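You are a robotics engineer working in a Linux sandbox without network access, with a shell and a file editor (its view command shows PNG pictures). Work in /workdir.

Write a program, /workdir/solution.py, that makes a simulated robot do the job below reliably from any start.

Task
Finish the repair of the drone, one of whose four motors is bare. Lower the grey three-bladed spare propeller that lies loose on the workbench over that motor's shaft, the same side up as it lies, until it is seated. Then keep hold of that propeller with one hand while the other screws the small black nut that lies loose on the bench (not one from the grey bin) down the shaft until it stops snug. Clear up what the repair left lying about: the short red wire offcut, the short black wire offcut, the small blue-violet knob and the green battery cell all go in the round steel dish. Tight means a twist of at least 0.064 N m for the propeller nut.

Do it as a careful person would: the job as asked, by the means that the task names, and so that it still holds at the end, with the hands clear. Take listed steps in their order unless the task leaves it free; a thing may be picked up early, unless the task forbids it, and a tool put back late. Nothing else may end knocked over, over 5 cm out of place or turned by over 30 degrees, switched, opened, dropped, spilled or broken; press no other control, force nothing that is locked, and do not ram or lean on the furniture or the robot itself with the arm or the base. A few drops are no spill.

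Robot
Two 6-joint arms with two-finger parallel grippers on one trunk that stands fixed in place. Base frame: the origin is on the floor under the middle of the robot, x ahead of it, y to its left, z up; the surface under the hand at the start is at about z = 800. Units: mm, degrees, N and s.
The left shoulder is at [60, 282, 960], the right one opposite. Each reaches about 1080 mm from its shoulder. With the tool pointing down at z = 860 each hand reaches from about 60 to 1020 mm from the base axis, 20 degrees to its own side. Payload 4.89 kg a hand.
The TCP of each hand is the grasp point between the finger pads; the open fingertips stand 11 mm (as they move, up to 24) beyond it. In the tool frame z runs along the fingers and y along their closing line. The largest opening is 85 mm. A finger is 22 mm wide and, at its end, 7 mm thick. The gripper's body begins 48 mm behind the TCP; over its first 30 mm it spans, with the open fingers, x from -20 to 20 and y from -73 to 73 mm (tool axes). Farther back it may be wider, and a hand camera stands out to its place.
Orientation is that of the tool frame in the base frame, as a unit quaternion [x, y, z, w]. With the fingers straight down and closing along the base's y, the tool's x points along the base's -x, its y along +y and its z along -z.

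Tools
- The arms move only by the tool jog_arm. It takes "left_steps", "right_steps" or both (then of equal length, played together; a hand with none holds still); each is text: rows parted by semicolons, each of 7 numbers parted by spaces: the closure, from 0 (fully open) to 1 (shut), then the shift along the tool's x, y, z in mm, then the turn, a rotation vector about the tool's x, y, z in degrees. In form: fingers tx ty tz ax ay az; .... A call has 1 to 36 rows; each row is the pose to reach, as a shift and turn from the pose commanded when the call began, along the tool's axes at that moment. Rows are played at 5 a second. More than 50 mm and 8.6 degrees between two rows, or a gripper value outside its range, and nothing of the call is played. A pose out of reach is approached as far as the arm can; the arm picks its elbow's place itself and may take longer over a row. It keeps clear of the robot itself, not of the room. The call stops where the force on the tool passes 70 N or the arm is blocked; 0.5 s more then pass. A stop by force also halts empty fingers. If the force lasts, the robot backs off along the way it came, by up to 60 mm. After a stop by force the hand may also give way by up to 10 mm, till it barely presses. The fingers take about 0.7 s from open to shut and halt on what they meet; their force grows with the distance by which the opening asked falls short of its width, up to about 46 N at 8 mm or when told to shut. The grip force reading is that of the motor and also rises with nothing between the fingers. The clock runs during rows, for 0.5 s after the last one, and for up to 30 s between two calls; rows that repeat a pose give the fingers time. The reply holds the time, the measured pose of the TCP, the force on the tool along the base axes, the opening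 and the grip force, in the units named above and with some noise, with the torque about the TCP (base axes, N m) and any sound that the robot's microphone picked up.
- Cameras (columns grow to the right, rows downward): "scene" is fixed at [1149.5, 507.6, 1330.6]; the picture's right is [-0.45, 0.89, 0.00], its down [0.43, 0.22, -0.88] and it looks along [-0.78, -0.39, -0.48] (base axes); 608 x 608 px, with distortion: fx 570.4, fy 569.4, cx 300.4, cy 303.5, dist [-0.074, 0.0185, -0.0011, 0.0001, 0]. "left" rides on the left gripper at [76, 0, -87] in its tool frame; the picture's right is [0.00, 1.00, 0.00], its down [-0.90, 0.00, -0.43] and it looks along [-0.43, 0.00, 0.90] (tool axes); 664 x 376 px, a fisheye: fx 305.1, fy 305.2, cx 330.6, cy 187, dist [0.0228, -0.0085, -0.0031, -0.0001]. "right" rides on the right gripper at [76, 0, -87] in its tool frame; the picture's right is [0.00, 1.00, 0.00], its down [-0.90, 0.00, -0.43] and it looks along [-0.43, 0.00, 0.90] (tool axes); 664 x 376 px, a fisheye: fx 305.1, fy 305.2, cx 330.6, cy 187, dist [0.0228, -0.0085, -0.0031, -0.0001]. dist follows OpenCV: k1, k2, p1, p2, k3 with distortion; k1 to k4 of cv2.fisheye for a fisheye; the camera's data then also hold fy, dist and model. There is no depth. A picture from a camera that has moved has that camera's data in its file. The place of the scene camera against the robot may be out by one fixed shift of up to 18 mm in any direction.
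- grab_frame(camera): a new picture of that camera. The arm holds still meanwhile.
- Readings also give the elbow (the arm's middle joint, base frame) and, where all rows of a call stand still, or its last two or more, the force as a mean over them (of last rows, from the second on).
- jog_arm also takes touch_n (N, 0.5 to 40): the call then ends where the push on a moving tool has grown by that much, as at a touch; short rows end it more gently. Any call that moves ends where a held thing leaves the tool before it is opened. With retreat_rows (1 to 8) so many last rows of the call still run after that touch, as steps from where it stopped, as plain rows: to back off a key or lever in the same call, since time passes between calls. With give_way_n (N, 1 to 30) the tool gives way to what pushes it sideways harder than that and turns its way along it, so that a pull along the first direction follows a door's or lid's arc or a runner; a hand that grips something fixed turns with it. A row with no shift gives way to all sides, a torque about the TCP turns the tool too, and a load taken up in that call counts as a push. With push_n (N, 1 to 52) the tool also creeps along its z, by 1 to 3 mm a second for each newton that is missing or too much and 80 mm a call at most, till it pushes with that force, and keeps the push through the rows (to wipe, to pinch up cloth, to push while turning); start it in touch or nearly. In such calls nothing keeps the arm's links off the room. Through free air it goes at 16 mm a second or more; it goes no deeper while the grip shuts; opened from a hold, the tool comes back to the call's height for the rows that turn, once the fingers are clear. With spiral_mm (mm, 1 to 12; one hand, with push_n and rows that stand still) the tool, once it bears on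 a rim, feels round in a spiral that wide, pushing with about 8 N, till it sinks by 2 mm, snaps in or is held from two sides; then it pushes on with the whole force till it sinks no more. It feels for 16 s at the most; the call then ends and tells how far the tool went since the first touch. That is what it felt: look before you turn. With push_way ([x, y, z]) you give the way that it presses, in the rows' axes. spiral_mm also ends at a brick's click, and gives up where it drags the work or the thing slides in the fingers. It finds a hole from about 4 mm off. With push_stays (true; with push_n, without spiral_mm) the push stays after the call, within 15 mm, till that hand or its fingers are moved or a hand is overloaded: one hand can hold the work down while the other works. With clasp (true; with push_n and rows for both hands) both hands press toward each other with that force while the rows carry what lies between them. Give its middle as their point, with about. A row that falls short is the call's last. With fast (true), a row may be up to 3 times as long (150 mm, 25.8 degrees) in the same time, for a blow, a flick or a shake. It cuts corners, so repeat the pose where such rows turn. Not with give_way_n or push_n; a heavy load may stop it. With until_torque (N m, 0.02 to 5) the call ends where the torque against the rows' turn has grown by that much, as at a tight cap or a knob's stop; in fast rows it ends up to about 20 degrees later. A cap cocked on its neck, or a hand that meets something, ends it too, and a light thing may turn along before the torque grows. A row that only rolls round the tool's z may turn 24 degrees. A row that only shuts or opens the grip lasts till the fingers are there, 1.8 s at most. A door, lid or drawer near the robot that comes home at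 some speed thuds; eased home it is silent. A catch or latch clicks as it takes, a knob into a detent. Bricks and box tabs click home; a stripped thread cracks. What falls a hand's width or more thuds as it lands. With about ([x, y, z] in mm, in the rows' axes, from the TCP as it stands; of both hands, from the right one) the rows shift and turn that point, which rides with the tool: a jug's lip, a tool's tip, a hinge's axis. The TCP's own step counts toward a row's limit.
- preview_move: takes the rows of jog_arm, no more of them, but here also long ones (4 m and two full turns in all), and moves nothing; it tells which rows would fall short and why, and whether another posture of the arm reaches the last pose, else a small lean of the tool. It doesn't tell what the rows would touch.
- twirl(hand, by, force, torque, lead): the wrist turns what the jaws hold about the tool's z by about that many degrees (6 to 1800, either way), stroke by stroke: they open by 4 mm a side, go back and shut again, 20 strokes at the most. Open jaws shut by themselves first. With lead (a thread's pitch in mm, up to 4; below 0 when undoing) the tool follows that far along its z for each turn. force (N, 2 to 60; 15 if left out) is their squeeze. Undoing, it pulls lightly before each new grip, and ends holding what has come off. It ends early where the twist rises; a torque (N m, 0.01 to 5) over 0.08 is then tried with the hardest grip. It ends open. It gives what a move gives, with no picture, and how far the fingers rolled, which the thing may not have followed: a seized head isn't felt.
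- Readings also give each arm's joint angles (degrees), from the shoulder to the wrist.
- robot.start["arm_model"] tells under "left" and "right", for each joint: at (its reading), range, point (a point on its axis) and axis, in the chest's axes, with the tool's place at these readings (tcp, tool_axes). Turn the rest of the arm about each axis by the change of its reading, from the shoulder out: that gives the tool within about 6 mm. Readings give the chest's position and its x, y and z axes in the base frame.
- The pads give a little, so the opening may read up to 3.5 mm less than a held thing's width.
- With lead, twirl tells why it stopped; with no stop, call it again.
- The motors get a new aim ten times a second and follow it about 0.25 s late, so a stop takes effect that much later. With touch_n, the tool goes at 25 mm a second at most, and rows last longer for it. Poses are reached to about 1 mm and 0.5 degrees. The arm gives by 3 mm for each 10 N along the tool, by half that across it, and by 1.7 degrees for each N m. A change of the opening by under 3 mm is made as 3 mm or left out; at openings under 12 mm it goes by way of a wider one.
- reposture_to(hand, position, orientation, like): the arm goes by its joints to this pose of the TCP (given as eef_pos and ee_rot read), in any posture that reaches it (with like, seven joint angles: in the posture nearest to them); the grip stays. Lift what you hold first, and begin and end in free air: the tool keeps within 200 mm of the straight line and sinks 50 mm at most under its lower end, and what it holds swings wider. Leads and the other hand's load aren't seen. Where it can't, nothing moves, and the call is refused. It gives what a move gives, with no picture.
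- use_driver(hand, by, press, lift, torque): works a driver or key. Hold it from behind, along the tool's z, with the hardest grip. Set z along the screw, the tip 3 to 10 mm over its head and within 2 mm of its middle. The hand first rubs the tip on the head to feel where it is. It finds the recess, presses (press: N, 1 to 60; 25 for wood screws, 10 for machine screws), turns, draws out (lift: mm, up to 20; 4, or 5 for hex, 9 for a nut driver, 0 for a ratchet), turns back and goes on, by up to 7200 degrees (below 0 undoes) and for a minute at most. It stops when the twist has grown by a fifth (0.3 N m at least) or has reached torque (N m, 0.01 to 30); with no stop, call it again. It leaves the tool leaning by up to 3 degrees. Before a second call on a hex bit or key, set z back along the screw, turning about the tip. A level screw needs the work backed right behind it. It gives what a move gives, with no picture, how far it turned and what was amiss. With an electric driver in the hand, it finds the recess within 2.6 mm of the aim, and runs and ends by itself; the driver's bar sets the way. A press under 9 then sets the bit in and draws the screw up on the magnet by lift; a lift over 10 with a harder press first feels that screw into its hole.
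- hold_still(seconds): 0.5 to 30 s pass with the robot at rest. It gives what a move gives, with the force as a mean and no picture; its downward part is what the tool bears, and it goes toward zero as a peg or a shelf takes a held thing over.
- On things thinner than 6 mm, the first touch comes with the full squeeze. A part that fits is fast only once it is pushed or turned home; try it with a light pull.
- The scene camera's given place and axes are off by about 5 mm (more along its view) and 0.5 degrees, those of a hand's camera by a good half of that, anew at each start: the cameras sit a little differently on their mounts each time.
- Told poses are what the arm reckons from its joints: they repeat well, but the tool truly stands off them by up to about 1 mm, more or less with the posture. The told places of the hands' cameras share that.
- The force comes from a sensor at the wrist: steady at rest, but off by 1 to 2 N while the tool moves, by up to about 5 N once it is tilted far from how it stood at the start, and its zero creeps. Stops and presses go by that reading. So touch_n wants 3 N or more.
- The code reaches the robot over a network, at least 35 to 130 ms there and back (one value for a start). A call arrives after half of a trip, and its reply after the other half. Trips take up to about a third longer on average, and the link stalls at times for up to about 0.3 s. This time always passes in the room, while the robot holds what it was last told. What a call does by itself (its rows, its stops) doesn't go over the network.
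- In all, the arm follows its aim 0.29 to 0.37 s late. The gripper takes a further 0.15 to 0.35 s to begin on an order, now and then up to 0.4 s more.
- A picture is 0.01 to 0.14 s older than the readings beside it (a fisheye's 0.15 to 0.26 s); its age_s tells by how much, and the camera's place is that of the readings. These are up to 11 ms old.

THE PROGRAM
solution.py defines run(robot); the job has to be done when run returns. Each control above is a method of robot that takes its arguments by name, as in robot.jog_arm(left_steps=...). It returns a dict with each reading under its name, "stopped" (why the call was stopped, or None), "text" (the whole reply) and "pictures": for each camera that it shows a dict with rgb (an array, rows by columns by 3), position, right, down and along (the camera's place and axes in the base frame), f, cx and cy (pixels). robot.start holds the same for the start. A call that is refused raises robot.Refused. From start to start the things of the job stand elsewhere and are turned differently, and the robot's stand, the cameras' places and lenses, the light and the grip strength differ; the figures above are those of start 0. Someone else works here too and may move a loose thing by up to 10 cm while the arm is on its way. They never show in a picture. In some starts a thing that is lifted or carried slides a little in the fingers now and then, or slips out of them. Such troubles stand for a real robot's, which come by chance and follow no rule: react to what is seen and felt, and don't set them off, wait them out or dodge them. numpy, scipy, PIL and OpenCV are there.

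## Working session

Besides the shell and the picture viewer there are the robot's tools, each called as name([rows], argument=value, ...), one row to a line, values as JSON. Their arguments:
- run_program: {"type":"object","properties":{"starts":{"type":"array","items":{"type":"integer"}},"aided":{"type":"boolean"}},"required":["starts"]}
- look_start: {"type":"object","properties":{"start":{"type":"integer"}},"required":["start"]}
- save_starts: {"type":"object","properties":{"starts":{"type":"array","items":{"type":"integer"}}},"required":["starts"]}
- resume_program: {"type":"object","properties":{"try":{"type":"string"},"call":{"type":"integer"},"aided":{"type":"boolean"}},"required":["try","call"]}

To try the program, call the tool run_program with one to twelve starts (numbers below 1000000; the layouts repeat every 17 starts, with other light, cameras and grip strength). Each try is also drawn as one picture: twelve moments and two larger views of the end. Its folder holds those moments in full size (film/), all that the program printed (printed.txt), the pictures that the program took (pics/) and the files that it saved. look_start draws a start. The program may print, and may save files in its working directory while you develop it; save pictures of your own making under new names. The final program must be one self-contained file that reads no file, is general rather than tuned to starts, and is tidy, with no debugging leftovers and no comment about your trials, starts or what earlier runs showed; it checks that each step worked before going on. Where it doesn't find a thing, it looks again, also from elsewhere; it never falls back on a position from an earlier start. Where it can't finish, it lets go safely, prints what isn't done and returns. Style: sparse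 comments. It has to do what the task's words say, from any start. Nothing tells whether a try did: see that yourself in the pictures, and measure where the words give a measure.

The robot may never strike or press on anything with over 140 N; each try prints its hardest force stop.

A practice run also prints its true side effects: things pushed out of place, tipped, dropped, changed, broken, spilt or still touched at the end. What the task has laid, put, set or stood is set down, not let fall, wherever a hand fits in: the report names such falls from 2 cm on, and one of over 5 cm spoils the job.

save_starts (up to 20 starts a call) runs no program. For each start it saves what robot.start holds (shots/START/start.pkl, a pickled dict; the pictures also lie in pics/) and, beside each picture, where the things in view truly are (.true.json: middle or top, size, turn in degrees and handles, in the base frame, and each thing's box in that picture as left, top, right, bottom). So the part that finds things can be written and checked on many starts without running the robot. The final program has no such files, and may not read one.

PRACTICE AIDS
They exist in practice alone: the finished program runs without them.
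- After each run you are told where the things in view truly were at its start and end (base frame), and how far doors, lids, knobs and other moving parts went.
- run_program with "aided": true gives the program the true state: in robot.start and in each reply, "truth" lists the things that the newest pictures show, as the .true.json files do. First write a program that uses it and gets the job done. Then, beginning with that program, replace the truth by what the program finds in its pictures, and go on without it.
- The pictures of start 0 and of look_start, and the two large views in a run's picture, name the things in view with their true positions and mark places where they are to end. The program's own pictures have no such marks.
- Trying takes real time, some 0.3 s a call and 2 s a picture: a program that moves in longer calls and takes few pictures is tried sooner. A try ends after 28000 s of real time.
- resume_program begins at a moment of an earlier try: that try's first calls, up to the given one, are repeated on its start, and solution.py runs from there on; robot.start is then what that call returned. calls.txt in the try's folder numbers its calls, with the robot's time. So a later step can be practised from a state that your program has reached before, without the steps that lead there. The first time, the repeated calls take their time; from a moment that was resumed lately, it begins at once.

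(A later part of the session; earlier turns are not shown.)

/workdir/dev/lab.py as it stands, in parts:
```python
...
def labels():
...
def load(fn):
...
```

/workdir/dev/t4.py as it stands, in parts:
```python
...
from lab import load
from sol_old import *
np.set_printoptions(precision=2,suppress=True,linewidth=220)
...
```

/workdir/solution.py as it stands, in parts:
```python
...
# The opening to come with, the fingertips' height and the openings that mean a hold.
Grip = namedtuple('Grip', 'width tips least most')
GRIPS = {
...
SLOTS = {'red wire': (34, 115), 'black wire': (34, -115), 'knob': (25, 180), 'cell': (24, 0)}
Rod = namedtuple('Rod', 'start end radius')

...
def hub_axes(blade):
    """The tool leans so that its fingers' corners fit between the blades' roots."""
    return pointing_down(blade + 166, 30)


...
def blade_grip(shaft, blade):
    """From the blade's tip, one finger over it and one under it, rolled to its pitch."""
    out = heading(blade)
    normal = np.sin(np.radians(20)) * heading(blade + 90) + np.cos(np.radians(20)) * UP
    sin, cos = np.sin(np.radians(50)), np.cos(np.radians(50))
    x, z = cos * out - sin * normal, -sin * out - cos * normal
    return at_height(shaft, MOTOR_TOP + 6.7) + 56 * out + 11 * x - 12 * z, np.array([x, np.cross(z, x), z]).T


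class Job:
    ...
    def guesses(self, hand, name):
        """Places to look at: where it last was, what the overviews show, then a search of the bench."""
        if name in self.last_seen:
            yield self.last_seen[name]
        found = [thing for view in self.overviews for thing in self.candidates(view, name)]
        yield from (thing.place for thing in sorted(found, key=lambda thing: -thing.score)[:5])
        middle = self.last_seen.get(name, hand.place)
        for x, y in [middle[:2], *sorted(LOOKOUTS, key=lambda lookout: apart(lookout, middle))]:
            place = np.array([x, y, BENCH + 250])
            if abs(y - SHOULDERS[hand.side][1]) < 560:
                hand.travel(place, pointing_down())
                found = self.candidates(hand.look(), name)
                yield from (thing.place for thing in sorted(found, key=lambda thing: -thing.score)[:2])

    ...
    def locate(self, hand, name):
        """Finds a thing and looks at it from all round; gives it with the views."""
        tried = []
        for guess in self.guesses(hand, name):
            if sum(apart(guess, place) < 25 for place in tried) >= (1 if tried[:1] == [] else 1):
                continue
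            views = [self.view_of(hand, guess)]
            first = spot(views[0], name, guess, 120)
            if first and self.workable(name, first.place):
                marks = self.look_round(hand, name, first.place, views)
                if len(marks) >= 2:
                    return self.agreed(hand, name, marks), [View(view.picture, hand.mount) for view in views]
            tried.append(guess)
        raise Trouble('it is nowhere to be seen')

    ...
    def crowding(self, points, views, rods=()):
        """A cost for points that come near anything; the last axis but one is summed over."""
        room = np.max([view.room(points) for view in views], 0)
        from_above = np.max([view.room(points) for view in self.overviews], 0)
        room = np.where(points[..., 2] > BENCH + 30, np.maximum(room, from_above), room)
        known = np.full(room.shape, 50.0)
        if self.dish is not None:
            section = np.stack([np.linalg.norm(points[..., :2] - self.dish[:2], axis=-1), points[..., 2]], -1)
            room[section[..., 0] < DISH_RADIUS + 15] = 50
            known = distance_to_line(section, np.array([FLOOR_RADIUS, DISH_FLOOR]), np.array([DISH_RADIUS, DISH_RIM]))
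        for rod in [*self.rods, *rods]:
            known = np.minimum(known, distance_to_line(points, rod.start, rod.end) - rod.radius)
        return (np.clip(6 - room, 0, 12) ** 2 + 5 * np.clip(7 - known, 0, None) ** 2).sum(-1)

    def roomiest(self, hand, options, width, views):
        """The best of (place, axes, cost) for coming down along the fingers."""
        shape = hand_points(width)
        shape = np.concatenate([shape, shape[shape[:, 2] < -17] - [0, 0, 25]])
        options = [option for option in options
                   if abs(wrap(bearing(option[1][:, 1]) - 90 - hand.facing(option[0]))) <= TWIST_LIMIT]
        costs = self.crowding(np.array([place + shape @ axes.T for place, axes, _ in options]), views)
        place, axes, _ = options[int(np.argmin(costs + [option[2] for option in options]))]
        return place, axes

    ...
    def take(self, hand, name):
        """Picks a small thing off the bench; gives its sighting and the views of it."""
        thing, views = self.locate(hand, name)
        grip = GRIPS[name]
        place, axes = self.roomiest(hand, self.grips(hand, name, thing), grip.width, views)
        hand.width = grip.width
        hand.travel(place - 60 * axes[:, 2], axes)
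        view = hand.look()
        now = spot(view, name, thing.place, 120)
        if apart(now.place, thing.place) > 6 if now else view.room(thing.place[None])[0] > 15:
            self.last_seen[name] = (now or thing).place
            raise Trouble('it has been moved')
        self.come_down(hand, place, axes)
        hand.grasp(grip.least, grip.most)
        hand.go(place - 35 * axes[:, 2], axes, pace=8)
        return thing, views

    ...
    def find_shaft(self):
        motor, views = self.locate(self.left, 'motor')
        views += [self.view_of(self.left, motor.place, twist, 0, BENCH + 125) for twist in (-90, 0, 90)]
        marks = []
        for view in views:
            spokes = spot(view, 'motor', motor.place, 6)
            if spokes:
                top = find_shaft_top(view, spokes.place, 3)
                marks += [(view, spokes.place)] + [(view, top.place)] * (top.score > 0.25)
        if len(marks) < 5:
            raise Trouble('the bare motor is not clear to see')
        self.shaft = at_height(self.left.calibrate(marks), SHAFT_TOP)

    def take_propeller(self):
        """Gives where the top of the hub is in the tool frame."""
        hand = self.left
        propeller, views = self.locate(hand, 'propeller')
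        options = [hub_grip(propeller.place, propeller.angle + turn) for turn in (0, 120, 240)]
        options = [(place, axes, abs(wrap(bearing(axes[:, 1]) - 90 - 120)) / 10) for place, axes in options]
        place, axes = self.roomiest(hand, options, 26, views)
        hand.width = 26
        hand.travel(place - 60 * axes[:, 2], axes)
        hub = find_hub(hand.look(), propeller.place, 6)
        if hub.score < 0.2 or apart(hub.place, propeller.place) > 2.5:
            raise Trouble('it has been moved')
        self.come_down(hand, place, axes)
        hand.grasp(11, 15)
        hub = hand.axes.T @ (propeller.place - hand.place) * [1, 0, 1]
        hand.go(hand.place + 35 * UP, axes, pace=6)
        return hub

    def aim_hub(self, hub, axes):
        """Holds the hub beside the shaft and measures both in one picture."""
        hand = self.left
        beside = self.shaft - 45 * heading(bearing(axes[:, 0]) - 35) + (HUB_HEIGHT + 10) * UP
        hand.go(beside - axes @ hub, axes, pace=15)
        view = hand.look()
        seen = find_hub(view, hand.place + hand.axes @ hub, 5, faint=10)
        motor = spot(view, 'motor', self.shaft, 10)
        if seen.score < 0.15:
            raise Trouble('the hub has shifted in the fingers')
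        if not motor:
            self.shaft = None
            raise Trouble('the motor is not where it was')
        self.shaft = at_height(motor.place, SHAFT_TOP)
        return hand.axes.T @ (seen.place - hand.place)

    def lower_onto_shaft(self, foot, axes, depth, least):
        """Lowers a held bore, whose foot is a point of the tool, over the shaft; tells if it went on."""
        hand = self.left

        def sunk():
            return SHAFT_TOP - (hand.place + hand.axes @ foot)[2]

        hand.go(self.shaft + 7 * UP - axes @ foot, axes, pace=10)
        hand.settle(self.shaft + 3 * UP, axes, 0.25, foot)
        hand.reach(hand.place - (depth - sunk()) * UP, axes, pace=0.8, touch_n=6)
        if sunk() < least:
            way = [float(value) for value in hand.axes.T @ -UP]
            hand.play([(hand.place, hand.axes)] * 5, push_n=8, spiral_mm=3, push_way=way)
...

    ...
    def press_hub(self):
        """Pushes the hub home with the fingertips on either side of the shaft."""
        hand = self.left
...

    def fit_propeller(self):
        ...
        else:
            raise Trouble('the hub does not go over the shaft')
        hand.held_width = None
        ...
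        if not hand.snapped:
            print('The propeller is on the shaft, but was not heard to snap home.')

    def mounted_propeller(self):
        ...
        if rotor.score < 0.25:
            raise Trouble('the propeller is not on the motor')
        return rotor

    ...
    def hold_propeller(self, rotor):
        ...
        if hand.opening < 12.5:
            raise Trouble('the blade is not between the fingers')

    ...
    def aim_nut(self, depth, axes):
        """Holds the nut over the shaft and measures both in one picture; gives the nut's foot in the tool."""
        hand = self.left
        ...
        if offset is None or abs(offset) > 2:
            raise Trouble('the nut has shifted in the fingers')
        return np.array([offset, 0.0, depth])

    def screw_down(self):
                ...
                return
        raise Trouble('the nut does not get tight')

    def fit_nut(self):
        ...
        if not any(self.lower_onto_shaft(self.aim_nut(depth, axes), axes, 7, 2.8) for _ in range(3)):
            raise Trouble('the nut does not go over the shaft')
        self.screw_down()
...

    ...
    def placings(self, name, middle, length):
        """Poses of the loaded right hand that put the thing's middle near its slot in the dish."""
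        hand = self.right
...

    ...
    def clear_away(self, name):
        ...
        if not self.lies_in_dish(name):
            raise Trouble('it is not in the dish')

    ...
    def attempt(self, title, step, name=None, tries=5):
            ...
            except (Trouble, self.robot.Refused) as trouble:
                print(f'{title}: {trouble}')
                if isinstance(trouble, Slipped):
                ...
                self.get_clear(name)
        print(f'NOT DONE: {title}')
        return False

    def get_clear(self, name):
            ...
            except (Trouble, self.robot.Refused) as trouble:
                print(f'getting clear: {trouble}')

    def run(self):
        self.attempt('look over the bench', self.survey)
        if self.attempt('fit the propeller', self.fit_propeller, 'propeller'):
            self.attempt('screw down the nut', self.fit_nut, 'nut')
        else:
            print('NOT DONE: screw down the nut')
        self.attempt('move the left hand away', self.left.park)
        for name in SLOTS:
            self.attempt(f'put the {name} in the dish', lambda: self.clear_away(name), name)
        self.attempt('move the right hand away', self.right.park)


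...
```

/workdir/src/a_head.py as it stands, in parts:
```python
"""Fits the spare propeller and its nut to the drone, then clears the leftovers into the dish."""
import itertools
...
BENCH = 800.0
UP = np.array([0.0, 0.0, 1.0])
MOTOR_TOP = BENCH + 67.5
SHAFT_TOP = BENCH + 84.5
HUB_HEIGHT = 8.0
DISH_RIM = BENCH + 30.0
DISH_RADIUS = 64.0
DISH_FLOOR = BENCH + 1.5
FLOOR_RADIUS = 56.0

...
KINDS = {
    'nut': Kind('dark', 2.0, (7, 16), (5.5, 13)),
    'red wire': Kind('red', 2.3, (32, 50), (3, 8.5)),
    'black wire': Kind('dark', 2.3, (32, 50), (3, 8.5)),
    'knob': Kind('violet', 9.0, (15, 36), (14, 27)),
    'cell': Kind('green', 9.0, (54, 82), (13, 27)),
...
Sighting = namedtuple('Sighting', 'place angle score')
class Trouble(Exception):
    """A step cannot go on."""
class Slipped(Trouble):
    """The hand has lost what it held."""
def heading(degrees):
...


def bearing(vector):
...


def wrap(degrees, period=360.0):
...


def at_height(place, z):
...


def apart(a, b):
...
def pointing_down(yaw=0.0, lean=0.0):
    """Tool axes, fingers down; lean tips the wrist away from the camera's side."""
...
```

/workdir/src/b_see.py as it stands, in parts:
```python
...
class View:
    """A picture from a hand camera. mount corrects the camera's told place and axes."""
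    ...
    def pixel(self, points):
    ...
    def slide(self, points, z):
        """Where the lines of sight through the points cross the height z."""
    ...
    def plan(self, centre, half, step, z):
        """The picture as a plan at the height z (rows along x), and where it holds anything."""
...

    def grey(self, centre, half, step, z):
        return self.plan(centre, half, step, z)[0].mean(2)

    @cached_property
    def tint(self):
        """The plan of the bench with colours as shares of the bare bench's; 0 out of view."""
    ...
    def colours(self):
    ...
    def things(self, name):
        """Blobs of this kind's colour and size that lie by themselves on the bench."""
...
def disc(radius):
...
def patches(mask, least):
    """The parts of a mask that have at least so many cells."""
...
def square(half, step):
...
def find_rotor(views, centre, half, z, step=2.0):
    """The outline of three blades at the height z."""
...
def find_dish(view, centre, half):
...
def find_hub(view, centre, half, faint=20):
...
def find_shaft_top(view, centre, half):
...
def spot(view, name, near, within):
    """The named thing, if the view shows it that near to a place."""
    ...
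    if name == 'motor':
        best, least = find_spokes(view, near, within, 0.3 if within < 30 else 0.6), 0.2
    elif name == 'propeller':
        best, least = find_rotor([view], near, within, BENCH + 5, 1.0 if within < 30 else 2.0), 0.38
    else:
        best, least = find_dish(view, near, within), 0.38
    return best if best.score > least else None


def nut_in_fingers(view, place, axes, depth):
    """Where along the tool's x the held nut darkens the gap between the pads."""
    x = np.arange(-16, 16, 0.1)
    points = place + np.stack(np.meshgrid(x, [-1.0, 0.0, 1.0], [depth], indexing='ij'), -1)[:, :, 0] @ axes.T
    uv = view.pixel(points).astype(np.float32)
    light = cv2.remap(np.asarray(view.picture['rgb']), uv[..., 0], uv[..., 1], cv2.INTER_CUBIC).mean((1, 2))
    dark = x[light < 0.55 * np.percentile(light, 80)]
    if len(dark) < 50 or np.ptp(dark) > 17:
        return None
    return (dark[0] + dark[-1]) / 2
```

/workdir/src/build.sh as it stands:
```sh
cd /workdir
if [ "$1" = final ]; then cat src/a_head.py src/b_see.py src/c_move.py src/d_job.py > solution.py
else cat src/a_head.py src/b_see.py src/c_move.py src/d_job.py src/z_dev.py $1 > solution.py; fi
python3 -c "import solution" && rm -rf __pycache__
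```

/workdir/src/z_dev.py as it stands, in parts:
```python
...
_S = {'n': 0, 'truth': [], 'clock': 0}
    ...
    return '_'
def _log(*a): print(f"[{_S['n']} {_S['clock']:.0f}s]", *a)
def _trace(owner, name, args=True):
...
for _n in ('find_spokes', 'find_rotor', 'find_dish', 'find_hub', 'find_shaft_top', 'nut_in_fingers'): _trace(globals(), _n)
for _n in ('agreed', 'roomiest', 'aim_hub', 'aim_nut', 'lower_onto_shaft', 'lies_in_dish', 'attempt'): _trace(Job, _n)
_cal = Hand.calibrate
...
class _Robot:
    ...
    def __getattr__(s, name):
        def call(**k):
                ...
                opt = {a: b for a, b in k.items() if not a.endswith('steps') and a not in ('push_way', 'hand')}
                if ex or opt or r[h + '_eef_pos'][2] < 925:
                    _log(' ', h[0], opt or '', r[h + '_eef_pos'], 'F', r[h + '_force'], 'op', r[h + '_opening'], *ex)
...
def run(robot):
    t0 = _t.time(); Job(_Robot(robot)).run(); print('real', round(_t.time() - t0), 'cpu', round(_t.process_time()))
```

```bash
cd /workdir && python3 - <<'E'
import re
def sub(fn, a, b, n=1):
    s=open(fn).read(); assert s.count(a)>=1,(fn,a); open(fn,'w').write(s.replace(a,b) if n==0 else s.replace(a,b,n))
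A,B,C='src/a_head.py','src/b_see.py','src/c_move.py'
sub(A,'DISH_FLOOR = BENCH + 1.5\nFLOOR_RADIUS = 56.0','DISH_FLOOR = BENCH + 14.0\nFLOOR_RADIUS = 53.7\nTALLEST = BENCH + 90.0')
sub(B,'''    def grey(self, centre, half, step, z):
        return self.plan(centre, half, step, z)[0].mean(2)

''','')
sub(B,"0.3 if within < 30 else 0.6), 0.2\n","0.3 if within < 30 else 0.6), 0.28\n")
s=open(B).read(); i=s.index('def nut_in_fingers')
s=s[:i]+'''def nut_in_fingers(view, place, axes, depth):
    """Where along the tool's x the held nut darkens the gap between the pads, and how clearly."""
    x = np.arange(-20, 20, 0.1)
    points = place + np.stack(np.meshgrid(x, [-1.0, 0.0, 1.0], [depth], indexing='ij'), -1)[:, :, 0] @ axes.T
    uv = view.pixel(points).astype(np.float32)
    rgb = np.asarray(view.picture['rgb'])
    light = cv2.remap(rgb, uv[..., 0], uv[..., 1], cv2.INTER_CUBIC).mean((1, 2)) / np.percentile(rgb, 75)
    rise = ndimage.gaussian_filter1d(light, 6, order=1) * 20
    middles, halves = np.meshgrid(np.arange(-9, 9, 0.1), np.arange(5.5, 7.3, 0.1))
    near, far = np.interp(middles + halves, x, rise), -np.interp(middles - halves, x, rise)
    best = np.argmax(near + far)
    return float(middles.flat[best]), float(min(near.flat[best], far.flat[best]))
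'''
open(B,'w').write(s)
E
cat > src/c_move.py <<'E'


# ---------------------------------------------------------------- moving

SHOULDERS = {'left': np.array([60.0, 282.0, 960.0]), 'right': np.array([60.0, -282.0, 960.0])}
CRUISE = BENCH + 160
TWIST_LIMIT = 150


def finger_reach(opening):
    return float(np.interp(opening, [0, 13, 25, 40, 60, 85], [24.5, 24.7, 24.3, 23.1, 19.2, 11.0]))


def hand_points(opening):
    """Points on the outside of the gripper and its camera, in the tool frame."""
    tip, pad, knuckle = finger_reach(opening), opening / 2, 63 + opening / 8
    points = [(x, y, z) for x, z in ((70, -92), (90, -81), (101, -104), (-55, -80)) for y in (-15, 15)]
    for z in (tip, 12, 0, -10, -18, -35, -52, -68, -85):
        wide = np.interp(-z, [10, 18, 68], [pad + 8, pad + 32, knuckle])
        thick = np.interp(-z, [10, 18, 35], [11, 14, 19])
        across = np.linspace(pad, wide, 2 if z > -18 else 4)
        points += [(x, side * y, z) for x in (-thick, 0, thick) for side in (-1, 1) for y in across]
    return np.array(points, float)


def drawn_back(place, axes, lift):
    """The place that lies back along the fingers and so much higher."""
    return place + axes[:, 2] * lift / axes[2, 2]


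class Hand:
    def __init__(self, robot, side, readings):
        self.robot, self.side, self.readings = robot, side, readings
        self.mount = np.zeros(6)
        self.calibrated = False
        self.overviews = []
        self.width = 85.0
        self.held_width = None
        self.taken_at = None
        self.snapped = False

    @property
    def place(self):
        return np.array(self.readings[self.side + '_eef_pos'], float)

    @property
    def axes(self):
        return Rotation.from_quat(self.readings[self.side + '_ee_rot']).as_matrix()

    @property
    def opening(self):
        return float(self.readings[self.side + '_opening'])

    @property
    def force(self):
        return np.array(self.readings[self.side + '_force'], float)

    def facing(self, place):
        return bearing(place - SHOULDERS[self.side])

    def twist(self, place, axes):
        """How far the wrist is rolled from the middle of its range."""
        return wrap(bearing(axes[:, 1]) - 90 - self.facing(place))

    def look(self):
        return View(self.robot.grab_frame(camera=self.side)['pictures'][self.side], self.mount)

    def use(self, tool, **arguments):
        reply = tool(**arguments)
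        self.readings.update(reply)
        self.snapped |= any(line.startswith('heard') and 'snap' in line for line in reply['text'].splitlines())
        return reply['stopped']

    def play(self, poses, **options):
        """Runs through poses in the base frame; tells why the call was stopped, if it was."""
        place, axes = self.place, self.axes
        rows = [[1 - self.width / 85, *(axes.T @ (p - place)),
                 *Rotation.from_matrix(axes.T @ a).as_rotvec(degrees=True)] for p, a in poses]
        steps = ';'.join(' '.join(f'{value:.3f}' for value in row) for row in rows)
        stopped = self.use(self.robot.jog_arm, **{self.side + '_steps': steps}, **options)
        if self.held_width is not None and self.opening < 0.4 * self.held_width:
            self.held_width = None
            raise Slipped('it slipped out of the fingers')
        return stopped

    def route(self, start, goal, pace=45, turn=8):
        """Poses on the straight way between two poses, rolling the way that the wrist can."""
        yaws = [self.facing(place) + self.twist(place, axes) for place, axes in (start, goal)]
        leans = [Rotation.from_euler('z', -yaw, degrees=True) * Rotation.from_matrix(axes)
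                 for yaw, (_, axes) in zip(yaws, (start, goal))]
        way, swing = goal[0] - start[0], yaws[1] - yaws[0]
        tip = (leans[1] * leans[0].inv()).as_rotvec(degrees=True)
        count = int(np.ceil(max(np.linalg.norm(way) / pace, np.linalg.norm([swing, *tip]) / turn, 1)))
        return [(start[0] + share * way,
                 (Rotation.from_euler('z', yaws[0] + share * swing, degrees=True)
                  * Rotation.from_rotvec(share * tip, degrees=True) * leans[0]).as_matrix())
                for share in np.arange(1, count + 1) / count]

    def reach(self, place, axes=None, pace=45, **options):
        """Goes straight to a pose, until a stop; tells why it stopped, if it did."""
        goal = place, self.axes if axes is None else axes
        turn, most, rest = (18, 9, 2) if options.get('fast') else (8, 20, 1)
        while True:
            poses = self.route((self.place, self.axes), goal, pace, turn)
            if len(poses) <= most:
                return self.play(poses + poses[-1:] * rest, **options)
            stopped = self.play(poses[:most], **options)
            if stopped:
                return stopped
            if np.linalg.norm(self.place - poses[most - 1][0]) > 15:
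                raise Trouble('the arm cannot follow')

    def go(self, place, axes=None, pace=45, **options):
        stopped = self.reach(place, axes, pace, **options)
        if np.linalg.norm(self.place - place) > (3 if stopped else 12):
            raise Trouble(f'the {self.side} hand did not get there ({stopped or "out of reach"})')

    def nudge(self, shift, rows=3):
        self.play([(self.place + shift, self.axes)] * rows)

    def settle(self, place, axes, within, point=(0, 0, 0)):
        """Brings a point of the tool to a place, each time from above, to take up the joints' play."""
        for gain in (1.0, 0.6, 0.5, 0.5):
            error = place - self.place - self.axes @ point
            if np.hypot(*error[:2]) < within and abs(error[2]) < 1:
                return
            self.play([(self.place + gain * error + lift * UP, axes) for lift in (4, 4, 2, 0, 0)])

    def rise(self):
        """Draws back along the fingers to the travelling height."""
        if self.place[2] < CRUISE - 5:
            self.go(drawn_back(self.place, self.axes, CRUISE - self.place[2]), pace=25)

    def travel(self, place, axes):
        """Goes over everything on the bench, and comes down along the fingers."""
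        self.rise()
        above = drawn_back(place, axes, max(CRUISE - place[2], 0))
        if self.held_width is None:
            self.go(above, axes, pace=65, fast=True)
        else:
            self.go(above, axes, pace=35)
        if place[2] < CRUISE - 1:
            self.go(place, axes, pace=15)

    def park(self):
        self.travel(np.array([400.0, np.copysign(450, SHOULDERS[self.side][1]), BENCH + 260]), pointing_down())

    def open(self, width):
        self.width, self.held_width = width, None
        self.nudge(0, rows=2)

    def grasp(self, least, most):
        self.width = 0.0
        self.nudge(0)
        if not least < self.opening < most:
            self.open(self.opening + 14)
            raise Trouble('the fingers did not close on it')
        self.held_width, self.taken_at = self.opening, (self.place, self.axes)

    def set_down(self, place, axes):
        """Lowers what is held until it is at the place or touches, and lets go."""
        self.reach(place + 6 * UP, axes, pace=5, touch_n=7)
        if self.place[2] < place[2] + 9:
            self.reach(place, axes, pace=1.5, touch_n=5)
        if self.place[2] > place[2] + 14:
            raise Trouble('something is in the way')
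        self.open(self.opening + 8)

    def back_off(self):
        """Puts back what is carried, lets go of anything else and gets clear."""
        if self.held_width is not None:
            place, axes = self.taken_at
            self.travel(place - 40 * axes[:, 2], axes)
            self.set_down(place + 0.5 * UP, axes)
        elif self.opening > self.width + 2:
            self.open(min(self.opening + 14, 85))
        self.rise()

    def calibrate(self, marks):
        """Fits the camera's mount so that all marks, (view, place), stand on one upright line."""
        pixels = [view.pixel(place) for view, place in marks]

        def misfit(x):
            errors = [View(view.picture, x[:6]).pixel(at_height(x[6:], place[2])) - uv
                      for (view, place), uv in zip(marks, pixels)]
            return np.concatenate([np.ravel(errors) / 0.4, x[:3] / 2.0, x[3:6] / 0.25])

        start = np.r_[self.mount, np.mean([place[:2] for _, place in marks], 0)]
        fit = optimize.least_squares(misfit, start, loss='soft_l1', f_scale=2.0)
        self.mount, self.calibrated = fit.x[:6], True
        return fit.x[6:]
E
cat > src/d_job.py <<'E'


# ---------------------------------------------------------------- the job

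OVERVIEWS = {'left': [(400, 340, 290), (730, 60, 220)],
             'right': [(710, -170, 250), (560, -130, 260), (370, -170, 260)]}
LOOKOUTS = list(itertools.product((250, 420, 590, 760), (-380, -130, 120, 370)))
THREAD_PITCH = 0.8
TIGHT = 0.12

# The opening to come with, the fingertips' height and the openings that mean a hold.
Grip = namedtuple('Grip', 'width tips least most')
GRIPS = {
    'nut': Grip(20, 2.7, 6, 9.8),
    'red wire': Grip(22, 0.0, 2.5, 9),
    'black wire': Grip(22, 0.0, 2.5, 9),
    'knob': Grip(36, 3.0, 11, 24),
    'cell': Grip(33, 3.0, 14, 21),
}
# Where each leftover goes: distance from the dish's middle and direction.
SLOTS = {'red wire': (32, 115), 'black wire': (32, -115), 'knob': (24, 180), 'cell': (22, 0)}
Rod = namedtuple('Rod', 'start end radius')


def blades(rotor):
    return [Rod(rotor.place, rotor.place + 84 * heading(rotor.angle + turn), 10) for turn in (0, 120, 240)]


def distance_to_line(points, start, end):
    way = end - start
    share = np.clip((points - start) @ way / (way @ way + 1e-9), 0, 1)
    return np.linalg.norm(points - start - share[..., None] * way, axis=-1)


def hub_axes(blade):
    """The tool leans so that its fingers' corners fit between the blades' roots."""
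    return pointing_down(blade + 166, 30)


def hub_grip(hub, blade):
    axes = hub_axes(blade)
    corner = at_height(hub, BENCH + 1.5) + heading(blade - 14)
    return corner + 11 * axes[:, 0] - finger_reach(13) * axes[:, 2], axes


def blade_grip(shaft, blade):
    """From the blade's tip, one finger over it and one under it, rolled to its pitch."""
    out = heading(blade)
    normal = np.sin(np.radians(20)) * heading(blade + 90) + np.cos(np.radians(20)) * UP
    sin, cos = np.sin(np.radians(50)), np.cos(np.radians(50))
    x, z = cos * out - sin * normal, -sin * out - cos * normal
    return at_height(shaft, MOTOR_TOP + 6.7) + 56 * out + 11 * x - 12 * z, np.array([x, np.cross(z, x), z]).T


class Job:
    def __init__(self, robot):
        self.robot = robot
        readings = dict(robot.start)
        self.left, self.right = Hand(robot, 'left', readings), Hand(robot, 'right', readings)
        self.last_seen = {}
        self.rods = []
        self.shaft = self.rotor = self.dish = None

    # ------------------------------------------------------------ finding

    @property
    def overviews(self):
        return self.left.overviews + self.right.overviews

    def survey(self):
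        self.right.park()
        for hand in (self.left, self.right):
            hand.overviews = []
            for x, y, height in OVERVIEWS[hand.side]:
                hand.travel(np.array([x, y, BENCH + height], float), pointing_down())
                hand.overviews.append(hand.look())
            hand.park()
        for view in self.overviews[1:3]:
            rotor = find_rotor([view], view.centre + [50, 0, 0], 170, MOTOR_TOP + 6)
            if rotor.score > 0.3:
                self.rods += blades(rotor)

    def candidates(self, views, name):
        """What may be the named thing in these views, the likeliest first."""
        if name in KINDS:
            found = [thing for view in views for thing in view.things(name)]
        else:
            found = [spot(view, name, view.centre, 0.65 * view.half) for view in views]
        found = [thing for thing in found if thing and self.workable(name, thing.place)]
        found.sort(key=lambda thing: apart(thing.place, self.shaft) if name == 'nut' else -thing.score)
        return [thing.place for thing in found]

    def workable(self, name, place):
        if name in SLOTS and apart(place, self.dish) < DISH_RADIUS:
            return False
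        return 200 < place[0] < 900 and abs(place[1]) < (560 if name == 'propeller' else 480)

    def guesses(self, hand, name):
        """Places to look at: where it last was, what the overviews show, then a search of the bench."""
        if name in self.last_seen:
            yield self.last_seen[name]
        yield from self.candidates(self.overviews if name in KINDS else hand.overviews, name)[:5]
        middle = self.last_seen.get(name, hand.place)
        for x, y in [middle[:2], *sorted(LOOKOUTS, key=lambda lookout: apart(lookout, middle))]:
            if abs(y - SHOULDERS[hand.side][1]) < 560:
                hand.travel(np.array([x, y, BENCH + 250]), pointing_down())
                yield from self.candidates([hand.look()], name)[:2]

    def view_of(self, hand, place, twist=0, back=0, height=CRUISE):
        yaw = hand.facing(place) + twist
        hand.width = 85.0
        hand.travel(at_height(place - back * heading(yaw), height), pointing_down(yaw))
        return hand.look()

    def locate(self, hand, name):
        """Finds a thing and looks at it from all round; gives it with the views."""
        tried = []
        for guess in self.guesses(hand, name):
            if sum(apart(guess, place) < 25 for place in tried) >= 2:
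                continue
            tried.append(guess)
            views = [self.view_of(hand, guess, 60 * (sum(apart(guess, place) < 25 for place in tried) - 1))]
            first = spot(views[0], name, guess, 120)
            if first and self.workable(name, first.place):
                marks = self.look_round(hand, name, first.place, views)
                if len(marks) >= 2:
                    return self.agreed(hand, name, marks), [View(view.picture, hand.mount) for view in views]
        raise Trouble('it is nowhere to be seen')

    def look_round(self, hand, name, place, views):
        marks = [(views[0], spot(views[0], name, place, 8))]
        for twist in (120, -120, -60, 60):
            if len(views) >= 3 and sum(thing is not None for _, thing in marks) >= 2:
                break
            views.append(self.view_of(hand, place, twist, 45))
            marks.append((views[-1], spot(views[-1], name, place, 10 if hand.calibrated else 16)))
        return [(view, thing) for view, thing in marks if thing]

    def agreed(self, hand, name, marks):
        places = np.array([thing.place for _, thing in marks])
        if name == 'propeller':
            places = np.array([find_hub(view, at_height(thing.place, BENCH + HUB_HEIGHT), 5).place
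                               for view, thing in marks])
        place = places.mean(0)
        if not hand.calibrated and len(marks) >= 3:
            place[:2] = hand.calibrate([(view, thing.place) for view, thing in marks])
        period = 120 if name == 'propeller' else 180
        turns = sum(np.exp(2j * np.pi * thing.angle / period) for _, thing in marks)
        self.last_seen[name] = place
        return Sighting(place, np.angle(turns) * period / (2 * np.pi), len(marks))

    # ------------------------------------------------------------ keeping clear

    def crowding(self, points, views):
        """A cost for points that come near anything; the last axis but one is summed over."""
        room = np.max([points[..., 2] - TALLEST, *(view.room(points) for view in views)], 0)
        from_above = np.max([room, *(view.room(points) for view in self.overviews)], 0)
        room = np.where(points[..., 2] > BENCH + 30, from_above, room)
        known = np.full(room.shape, 50.0)
        if self.dish is not None:
            section = np.stack([np.linalg.norm(points[..., :2] - self.dish[:2], axis=-1), points[..., 2]], -1)
            room[section[..., 0] < DISH_RADIUS + 15] = 50
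            known = distance_to_line(section, np.array([FLOOR_RADIUS, DISH_FLOOR]), np.array([DISH_RADIUS, DISH_RIM]))
        for rod in self.rods:
            known = np.minimum(known, distance_to_line(points, rod.start, rod.end) - rod.radius)
        return (np.clip(6 - room, 0, 12) ** 2 + 5 * np.clip(7 - known, 0, None) ** 2).sum(-1)

    def roomiest(self, hand, options, width, views):
        """The best of (place, axes, cost) for coming down along the fingers."""
        shape = hand_points(width)
        shape = np.concatenate([shape, shape[shape[:, 2] < -17] - [0, 0, 25]])
        options = [option for option in options if abs(hand.twist(*option[:2])) <= TWIST_LIMIT]
        costs = self.crowding(np.array([place + shape @ axes.T for place, axes, _ in options]), views)
        return options[int(np.argmin(costs + [option[2] for option in options]))][:2]

    # ------------------------------------------------------------ picking up

    def grips(self, hand, name, thing):
        """Ways to take a small thing. A bent wire is taken by one of its straight halves."""
        grip = GRIPS[name]
        if name in ('nut', 'knob'):
            ways = [(hand.facing(thing.place) + twist, 0, 0, abs(twist) / 10) for twist in range(-135, 136, 15)]
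        else:
            leans, shifts = ((0,), (0,)) if name == 'cell' else ((0, 15, 30), (-13, 13))
            ways = [(thing.angle + turn + skew, lean, shift, 6 * abs(skew) + 3 * lean)
                    for turn in (0, 180) for skew in (0, -15, 15) for lean in leans for shift in shifts]
        for yaw, lean, shift, cost in ways:
            axes = pointing_down(yaw, lean)
            aim = at_height(thing.place, BENCH + grip.tips) + shift * heading(thing.angle)
            if lean:
                aim += 11 * axes[:, 0] + 4 * heading(yaw)
            yield aim - finger_reach(grip.least) * axes[:, 2], axes, cost + abs(hand.twist(aim, axes)) / 20

    def come_down(self, hand, place, axes, within):
        hand.go(place - 8 * axes[:, 2], axes, pace=5, touch_n=8)
        hand.go(place + 3.5 * UP, axes, pace=3, touch_n=8)
        hand.settle(place + 3.5 * UP, axes, within)

    def take(self, hand, name):
        """Picks a small thing off the bench; gives its sighting and the views of it."""
        thing, views = self.locate(hand, name)
        grip = GRIPS[name]
        place, axes = self.roomiest(hand, self.grips(hand, name, thing), grip.width, views)
        hand.width = grip.width
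        hand.travel(place - 50 * axes[:, 2], axes)
        view = hand.look()
        now = spot(view, name, thing.place, 120)
        if apart(now.place, thing.place) > 6 if now else view.room(thing.place[None])[0] > 15:
            self.last_seen[name] = (now or thing).place
            raise Trouble('it has been moved')
        self.come_down(hand, place, axes, 0.7 if name == 'nut' else 2.0)
        if grip.tips:
            hand.go(place, axes, pace=1.5, touch_n=6)
        elif hand.reach(place - 4 * UP, axes, pace=1, touch_n=4) and hand.place[2] > place[2] + 1.4:
            hand.reach(place - 3 * UP, axes, pace=1, touch_n=4)
        hand.grasp(grip.least, grip.most)
        hand.go(drawn_back(place, axes, 45), axes, pace=8)
        return thing, views

    # ------------------------------------------------------------ the propeller

    def find_shaft(self):
        motor, views = self.locate(self.left, 'motor')
        views += [self.view_of(self.left, motor.place, twist, 0, BENCH + 125) for twist in (-90, 0, 90)]
        marks = []
        for view in views:
            spokes = spot(view, 'motor', motor.place, 6)
            if spokes:
                top = find_shaft_top(view, spokes.place, 3)
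                marks += [(view, spokes.place)] + [(view, top.place)] * (top.score > 0.25)
        if len(marks) < 5:
            raise Trouble('the bare motor is not clear to see')
        self.shaft = at_height(self.left.calibrate(marks), SHAFT_TOP)

    def take_propeller(self):
        """Gives where the top of the hub is in the tool frame."""
        hand = self.left
        propeller, views = self.locate(hand, 'propeller')
        options = [hub_grip(propeller.place, propeller.angle + turn) for turn in (0, 120, 240)]
        options = [(place, axes, abs(wrap(bearing(axes[:, 1]) - 210)) / 10) for place, axes in options]
        place, axes = self.roomiest(hand, options, 26, views)
        hand.width = 26
        hand.travel(place - 50 * axes[:, 2], axes)
        hub = find_hub(hand.look(), propeller.place, 6)
        if hub.score < 0.25 or apart(hub.place, propeller.place) > 2.5:
            raise Trouble('it has been moved')
        self.come_down(hand, place, axes, 0.6)
        hand.go(place, axes, pace=1.5, touch_n=6)
        hand.grasp(11, 15)
        hub = hand.axes.T @ (propeller.place - hand.place) * [1, 0, 1]
        hand.go(hand.place + 35 * UP, axes, pace=6)
        return hub

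    def beside_shaft(self, axes):
        return self.shaft - 45 * heading(bearing(axes[:, 0]) - 35) + (HUB_HEIGHT + 10) * UP

    def aim_hub(self, hub, axes):
        """Holds the hub beside the shaft and measures both in one picture."""
        hand = self.left
        hand.go(self.beside_shaft(axes) - axes @ hub, axes, pace=15)
        view = hand.look()
        seen = find_hub(view, hand.place + hand.axes @ hub, 7, faint=10)
        motor = spot(view, 'motor', self.shaft, 10)
        if seen.score < 0.2:
            raise Trouble('the hub has shifted in the fingers')
        if not motor:
            self.shaft = None
            raise Trouble('the motor is not where it was')
        self.shaft = at_height(motor.place, SHAFT_TOP)
        return hand.axes.T @ (seen.place - hand.place)

    def lower_onto_shaft(self, foot, axes, depth, least):
        """Lowers a held bore, whose foot is a point of the tool, over the shaft; tells if it went on."""
        hand = self.left

        def sunk():
            return SHAFT_TOP - (hand.place + hand.axes @ foot)[2]

        hand.go(self.shaft + 7 * UP - axes @ foot, axes, pace=10)
        hand.settle(self.shaft + 3 * UP, axes, 0.35, foot)
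        hand.reach(hand.place - (depth - sunk()) * UP, axes, pace=1, touch_n=6)
        if sunk() < least:
            way = [float(value) for value in hand.axes.T @ -UP]
            hand.play([(hand.place, hand.axes)] * 5, push_n=8, spiral_mm=3, push_way=way)
        if sunk() < least:
            hand.go(hand.place + 12 * UP, axes, pace=5)
            return False
        return True

    def press_until_snap(self, rest, most):
        hand = self.left
        for _ in range(12):
            if hand.snapped or hand.force[2] - rest > most:
                break
            hand.nudge(-2.6 * UP, rows=2)
        hand.nudge(0.45 * max(hand.force[2] - rest, 0) * UP)

    def press_hub(self):
        """Pushes the hub home with the fingertips on either side of the shaft."""
        hand = self.left
        axes = pointing_down(hand.facing(self.shaft))
        hand.width = 8.0
        hand.travel(self.shaft + (finger_reach(8) + 7) * UP, axes)
        hand.settle(self.shaft + (finger_reach(8) + 3) * UP, axes, 0.6)
        rest = hand.force[2]
        hand.reach(hand.place - 14 * UP, axes, pace=1.5, touch_n=6)
        self.press_until_snap(rest, 48)
        hand.rise()

    def put_on_propeller(self):
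        hand = self.left
        hub = self.take_propeller()
        axes = hub_axes(bearing(SHOULDERS['right'] - self.shaft) + 120)
        hand.go(at_height(hand.place, CRUISE), pace=20)
        hand.go(at_height(self.beside_shaft(axes), CRUISE), axes, pace=35)
        rest, hand.snapped = hand.force[2], False
        for _ in range(3):
            hub = self.aim_hub(hub, axes)
            if self.lower_onto_shaft(hub - HUB_HEIGHT * axes.T @ UP, axes, 16, 5):
                break
        else:
            raise Trouble('the hub does not go over the shaft')
        hand.held_width = None
        self.press_until_snap(rest, 28)
        hand.open(26)
        hand.go(hand.place + 40 * UP, pace=10)

    def mounted_propeller(self):
        views = [self.view_of(self.left, self.shaft, twist) for twist in (90, 0)]
        rotor = find_rotor(views, self.shaft, 4, MOTOR_TOP + 5.5, 1.0)
        return rotor if rotor.score > 0.25 else None

    def fit_propeller(self):
        if self.shaft is None:
            self.find_shaft()
        if self.left.taken_at is None or not self.mounted_propeller():
            self.put_on_propeller()
        if not self.left.snapped:
            self.press_hub()
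        self.rotor = self.mounted_propeller()
        if not self.rotor:
            raise Trouble('the propeller is not on the motor')
        self.rods += blades(self.rotor)
        if not self.left.snapped:
            print('The propeller is on the shaft, but was not heard to snap home.')

    # ------------------------------------------------------------ the nut

    def hold_propeller(self):
        hand = self.right
        towards = bearing(SHOULDERS['right'] - self.shaft)
        place, axes = blade_grip(self.shaft, towards + wrap(self.rotor.angle - towards, 120))
        self.rotor = None
        hand.width = 40
        hand.travel(place - 40 * axes[:, 2], axes)
        hand.go(place, axes, pace=8)
        hand.width = 11
        hand.nudge(0, rows=4)
        if hand.opening < 12.5:
            raise Trouble('the blade is not between the fingers')

    def let_go_of_propeller(self):
        hand = self.right
        if hand.place[2] < CRUISE - 5:
            hand.open(40)
        hand.park()

    def aim_nut(self, depth, axes):
        """Holds the nut over the shaft and measures both in one picture; gives the nut's foot in the tool."""
        hand = self.left
        hand.travel(at_height(self.shaft, BENCH + 150), axes)
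        view = hand.look()
        top = find_shaft_top(view, self.shaft, 3)
        if top.score > 0.25:
            self.shaft = top.place
        offset, clearness = nut_in_fingers(view, hand.place, hand.axes, depth - 3.5)
        if clearness > 0.15 and abs(offset) > 2.5:
            raise Trouble('the nut has shifted in the fingers')
        return np.array([offset if clearness > 0.15 else 0.0, 0.0, depth])

    def put_on_nut(self, axes):
        hand = self.left
        self.take(hand, 'nut')
        depth = hand.taken_at[0][2] - BENCH
        hand.travel(at_height(self.shaft + [0, 100, 0], CRUISE), axes)
        self.hold_propeller()
        if not any(self.lower_onto_shaft(self.aim_nut(depth, axes), axes, 7, 2.8) for _ in range(3)):
            raise Trouble('the nut does not go over the shaft')

    def nut_is_on_shaft(self, axes):
        hand = self.left
        hand.width = 20
        hand.travel(self.shaft + (finger_reach(9) + 6) * UP, axes)
        hand.go(self.shaft + (finger_reach(9) - 4) * UP, axes, pace=2, touch_n=6)
        hand.open(0)
        width = hand.opening
        hand.open(16)
        return width > 6.5

    def screw_down(self):
        hand = self.left
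        hand.held_width, hand.width = None, 14.0
        for _ in range(6):
            stopped = hand.use(self.robot.twirl, hand='left', by=1080, force=20, torque=TIGHT, lead=THREAD_PITCH)
            if stopped and 'twist' in stopped:
                return
        raise Trouble('the nut does not get tight')

    def fit_nut(self):
        axes = pointing_down(bearing(SHOULDERS['right'] - self.shaft) + 95)
        again = self.rotor is None
        self.rotor = self.rotor or self.mounted_propeller()
        if not self.rotor:
            raise Trouble('the propeller is not on the motor')
        if again and self.nut_is_on_shaft(axes):
            self.hold_propeller()
        else:
            self.put_on_nut(axes)
        self.screw_down()
        self.left.rise()
        self.let_go_of_propeller()

    # ------------------------------------------------------------ clearing up

    def placings(self, name, middle):
        """Poses of the loaded right hand that put the thing's middle near its slot in the dish."""
        hand = self.right
        lean = np.degrees(np.arcsin(hand.taken_at[1][2, 0]))
        radius, direction = SLOTS[name]
        for share, swing, turn in itertools.product((1, 0.6), (0, -20, 20), (-90, 90, -60, 60, -120, 120, 0, 180)):
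            axes = pointing_down(direction + swing + turn, lean)
            place = at_height(self.dish, DISH_FLOOR + KINDS[name].height) - axes @ middle
            place += share * radius * heading(direction + swing)
            roll = abs(hand.twist(place, axes) - hand.twist(hand.place, hand.axes))
            yield place, axes, 100 * (1 - share) + abs(swing) + 2 * abs(abs(turn) - 90) + roll / 20

    def carry(self, place, axes, views):
        """Takes what the right hand holds to over a pose, low and over bare bench where it can."""
        hand = self.right
        shape = np.concatenate([hand_points(hand.opening), [(x, 0, 24) for x in (-35, -20, 20, 35)]])
        for lift, detour in [*itertools.product((0, 25), (0, -60, 60, -120, 120)), (65, 0)]:
            start = drawn_back(hand.place, hand.axes, lift), hand.axes
            goal = drawn_back(place, axes, max(start[0][2] - place[2], 35)), axes
            halfway, half_turned = hand.route(start, goal, np.linalg.norm(goal[0] - start[0]) / 1.9 + 1e-6, 999)[0]
            halfway = halfway + detour * heading(bearing(goal[0] - start[0]) + 90), half_turned
            poses = hand.route(start, halfway, 10) + hand.route(halfway, goal, 10)
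            if self.crowding(np.array([p + shape @ a.T for p, a in poses]), views).max() < 20:
                break
        for pose in [start] * (lift > 0) + [halfway] * (detour != 0) + [goal]:
            hand.go(*pose, pace=25)

    def follow_dish(self, view):
        """Tells whether the dish still stands where it did, and keeps track of it."""
        dish = find_dish(view, self.dish, 110)
        if dish.score < 0.27:
            self.dish = None
            raise Trouble('the dish is not where it was')
        stayed = apart(dish.place, self.dish) < 5
        if not stayed:
            self.dish = self.last_seen['dish'] = dish.place
        return stayed

    def lies_in_dish(self, name):
        kind = KINDS[name]
        for twist in (0, 120):
            view = self.view_of(self.right, self.dish, twist)
            self.follow_dish(view)
            x, y = square(view.half + 1e-6, view.step)
            middle = view.slide(at_height(self.dish, DISH_FLOOR + kind.height), BENCH) - view.centre
            mask = view.colours[kind.colour]
            if kind.colour == 'dark':
                light = view.tint.mean(2)
                mask = mask & (light < 0.65 * cv2.morphologyEx(light, cv2.MORPH_CLOSE, disc(5 / view.step)))
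            mask = mask & (np.hypot(x - middle[0], y - middle[1]) < FLOOR_RADIUS)
            if patches(mask, 0.6 * kind.length[0] * kind.thickness[0] / view.step ** 2).any():
                return True
        return False

    def clear_away(self, name):
        hand = self.right
        if self.dish is None:
            self.dish = self.locate(hand, 'dish')[0].place
        if name in self.last_seen and self.lies_in_dish(name):
            return
        thing, views = self.take(hand, name)
        middle = hand.taken_at[1].T @ (thing.place - hand.taken_at[0]) * [1, 0, 1]
        for _ in range(3):
            place, axes = self.roomiest(hand, self.placings(name, middle), hand.opening + 8, views)
            self.carry(place, axes, views)
            views.append(hand.look())
            if self.follow_dish(views[-1]):
                break
        else:
            raise Trouble('the dish is not clear to see')
        hand.set_down(place, axes)
        if not self.lies_in_dish(name):
            raise Trouble('it is not in the dish')

    # ------------------------------------------------------------ the whole

    def attempt(self, title, step, name=None, tries=6):
        for _ in range(tries):
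            try:
                step()
                return True
            except (Trouble, self.robot.Refused) as trouble:
                print(f'{title}: {trouble}')
                if isinstance(trouble, Slipped):
                    self.last_seen[name] = (self.right if name in SLOTS else self.left).place
                self.get_clear(name)
        print(f'NOT DONE: {title}')
        return False

    def get_clear(self, name):
        for _ in range(2):
            try:
                if name == 'nut':
                    if self.left.held_width is None:
                        self.left.back_off()
                    self.left.rise()
                    self.let_go_of_propeller()
                self.left.back_off()
                self.right.back_off()
                return
            except (Trouble, self.robot.Refused) as trouble:
                print(f'getting clear: {trouble}')

    def run(self):
        self.attempt('look over the bench', self.survey)
        if self.attempt('fit the propeller', self.fit_propeller, 'propeller'):
            self.attempt('screw down the nut', self.fit_nut, 'nut')
        else:
            print('NOT DONE: screw down the nut')
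        self.attempt('move the left hand away', self.left.park)
        for name in SLOTS:
            self.attempt(f'put the {name} in the dish', lambda: self.clear_away(name), name)
        self.attempt('move the right hand away', self.right.park)


def run(robot):
    Job(robot).run()
E
grep -n "twist at" runs/016_start1/printed.txt; sh src/build.sh final; cp solution.py dev/sol.py; sed -i 's/from sol_old/from sol/' dev/t4.py; cat >> dev/t4.py <<'E'
        print(nut_in_fingers(v,place,axes,23.1))
E
python3 dev/t4.py | grep "^("
```

```text
172:[214 621s]   l {'by': 1080, 'force': 20, 'torque': 0.12, 'lead': 0.8} [802.0, 78.1, 904.1] F [-0.8, 0.4, -0.6] op 14.8 fingers rolled: 230.0 strokes: 4 stopped: the twist at the wrist rose to the torque asked for
(-3.700000000000019, 0.05221721545570189)
(-0.10000000000003162, 0.7628856703767462)
(1.0999999999999641, 0.7240077487126655)
(-0.20000000000003126, 0.8017581857819018)
```

```bash
cd /workdir && python3 - <<'E'
fn='src/d_job.py'; s=open(fn).read()
a=s.index("            halfway, half_turned ="); b=s.index("            poses = hand.route(start, halfway, 10)")
s=s[:a]+"""            direct = hand.route(start, goal, 10)
            halfway, half_turned = direct[len(direct) // 2]
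            halfway = halfway + detour * heading(bearing(goal[0] - start[0]) + 90), half_turned
"""+s[b:]
open(fn,'w').write(s)
E
sh src/build.sh final; cp solution.py dev/sol.py; cat > dev/t6.py <<'E'
import sys,glob,json,numpy as np,cv2,time
sys.path.insert(0,'/workdir/dev'); 
from lab import load,labels
from sol import *
np.set_printoptions(precision=1,suppress=True,linewidth=220)
D=np.array([538.,-263,830])
for fn in sorted(glob.glob('runs/016_start1/pics/*_right.png')):
    p=load(fn)
    if apart(p['position'],D)<135:
        v=View(p,np.zeros(6)); t=time.time(); f=find_dish(v,D+[40,-60,0],110); print(fn[-13:],np.array(p['position']),f.place[:2]-D[:2],round(f.score,2),round(time.time()-t,2))
L=labels()
for n in range(0,37,2):
    o=[]
    for c in('left','right'):
        v=View(load(f'shots/{n}/pics/000_{c}.png'),np.zeros(6)); f=find_dish(v,v.centre,0.65*v.half); o+=[round(apart(f.place,L[n%17]['dish'][0])),round(f.score,2)]
    print(n,o)
E
python3 dev/t6.py
```

```text
000_right.png [ 451.1 -188.6 1163.5] [-0.5 -3.9] 0.46 0.16
010_right.png [ 633.4 -171.  1135.6] [-0.7 -2.3] 0.14 0.11
260_right.png [ 462.4 -272.4 1046.1] [-0.6 -4.3] 0.5 0.1
262_right.png [ 603.7 -370.9 1047.1] [ 2.  -2.6] 0.5 0.13
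265_right.png [ 596.5 -161.5 1046.6] [-0.7  0.3] 0.45 0.12
290_right.png [ 462.3 -269.5 1046.6] [-1.1 -4.2] 0.47 0.12
292_right.png [ 579.2 -330.7 1047.3] [ 1.6 -2.2] 0.52 0.13
314_right.png [ 462.  -268.8 1046.5] [-0.7 -4. ] 0.47 0.1
337_right.png [ 462.  -268.  1046.3] [-1.  -4.3] 0.48 0.1
339_right.png [ 578.3 -331.1 1046.9] [ 1.6 -2.4] 0.52 0.1
359_right.png [ 462.3 -269.  1046.8] [-0.9 -4.4] 0.48 0.1
361_right.png [ 579.9 -330.7 1046.2] [ 1.9 -2.3] 0.53 0.1
364_right.png [ 631.3 -230.5 1047.7] [128.3 -10.5] 0.07 0.1
368_right.png [ 630.5 -224.  1136. ] [ 9.6 -3.4] 0.14 0.11
373_right.png [ 462.7 -269.8 1047. ] [-0.9 -4.3] 0.48 0.1
375_right.png [ 578.8 -331.1 1047.6] [ 1.8 -2.3] 0.52 0.1
377_right.png [ 631.1 -229.7 1046.8] [128.2 -10.9] 0.07 0.11
379_right.png [ 627.1 -162.2 1046.9] [ 136.8 -171. ] 0.07 0.11
381_right.png [ 631.8 -223.2 1137.1] [ 9.7 -4. ] 0.14 0.11
386_right.png [ 462.5 -270.7 1047.6] [-1.4 -4.5] 0.46 0.1
388_right.png [ 578.2 -330.7 1047.3] [ 1.8 -2.4] 0.53 0.1
390_right.png [ 631.2 -230.  1046.7] [128.2 -10.8] 0.07 0.1
395_right.png [ 630.9 -222.4 1137.3] [-0.3 -2.1] 0.14 0.09
417_right.png [ 513.9 -189.5 1051.7] [-1.1 -1.4] 0.47 0.09
423_right.png [ 462.2 -269.  1046.7] [-0.6 -4.3] 0.49 0.09
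442_right.png [ 562.3 -190.1 1052.2] [-1.2 -0.9] 0.39 0.09
448_right.png [ 462.4 -269.3 1046.7] [-0.6 -4.3] 0.5 0.09
0 [516, 0.18, 2, 0.55]
2 [431, 0.37, 3, 0.45]
4 [465, 0.26, 276, 0.18]
6 [359, 0.31, 4, 0.54]
8 [751, 0.29, 2, 0.5]
10 [428, 0.32, 318, 0.15]
12 [741, 0.24, 4, 0.25]
14 [487, 0.22, 271, 0.15]
16 [441, 0.36, 2, 0.22]
18 [478, 0.36, 2, 0.38]
20 [429, 0.35, 243, 0.19]
22 [762, 0.22, 281, 0.19]
24 [723, 0.21, 2, 0.47]
26 [418, 0.23, 3, 0.33]
28 [417, 0.35, 4, 0.19]
30 [485, 0.39, 3, 0.44]
32 [507, 0.26, 500, 0.38]
34 [512, 0.38, 2, 0.47]
36 [433, 0.34, 4, 0.52]
```

```bash
cd /workdir && sed -i 's/best, least = find_dish(view, near, within), 0.38/best, least = find_dish(view, near, within), 0.4/' src/b_see.py && python3 - <<'E'
fn='src/z_dev.py'; s=open(fn).read()
s=s.replace('''def _log(*a): print(f"[{_S['n']} {_S['clock']:.0f}s]", *a)''','''_print = print
def _log(*a):
    with open('log.txt', 'a') as f: _print(f"[{_S['n']} {_S['clock']:.0f}s]", *a, file=f)
def print(*a): _log('PRINT', *a); _print(f"[{_S['n']}]", *a)''')
s=s.replace("'lies_in_dish', 'attempt')","'lies_in_dish', 'attempt', 'nut_is_on_shaft')")
s=s.replace("if ex or opt or r[h","opt.pop('fast', 0)\n                if ex or opt or r[h")
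s=s.replace("print('real', round(_t.time() - t0), 'cpu', round(_t.process_time()))","print('real', round(_t.time() - t0), 'cpu', round(_t.process_time()), 'clock', _S['clock'])")
open(fn,'w').write(s)
E
sh src/build.sh
```

```text
(no output)
```

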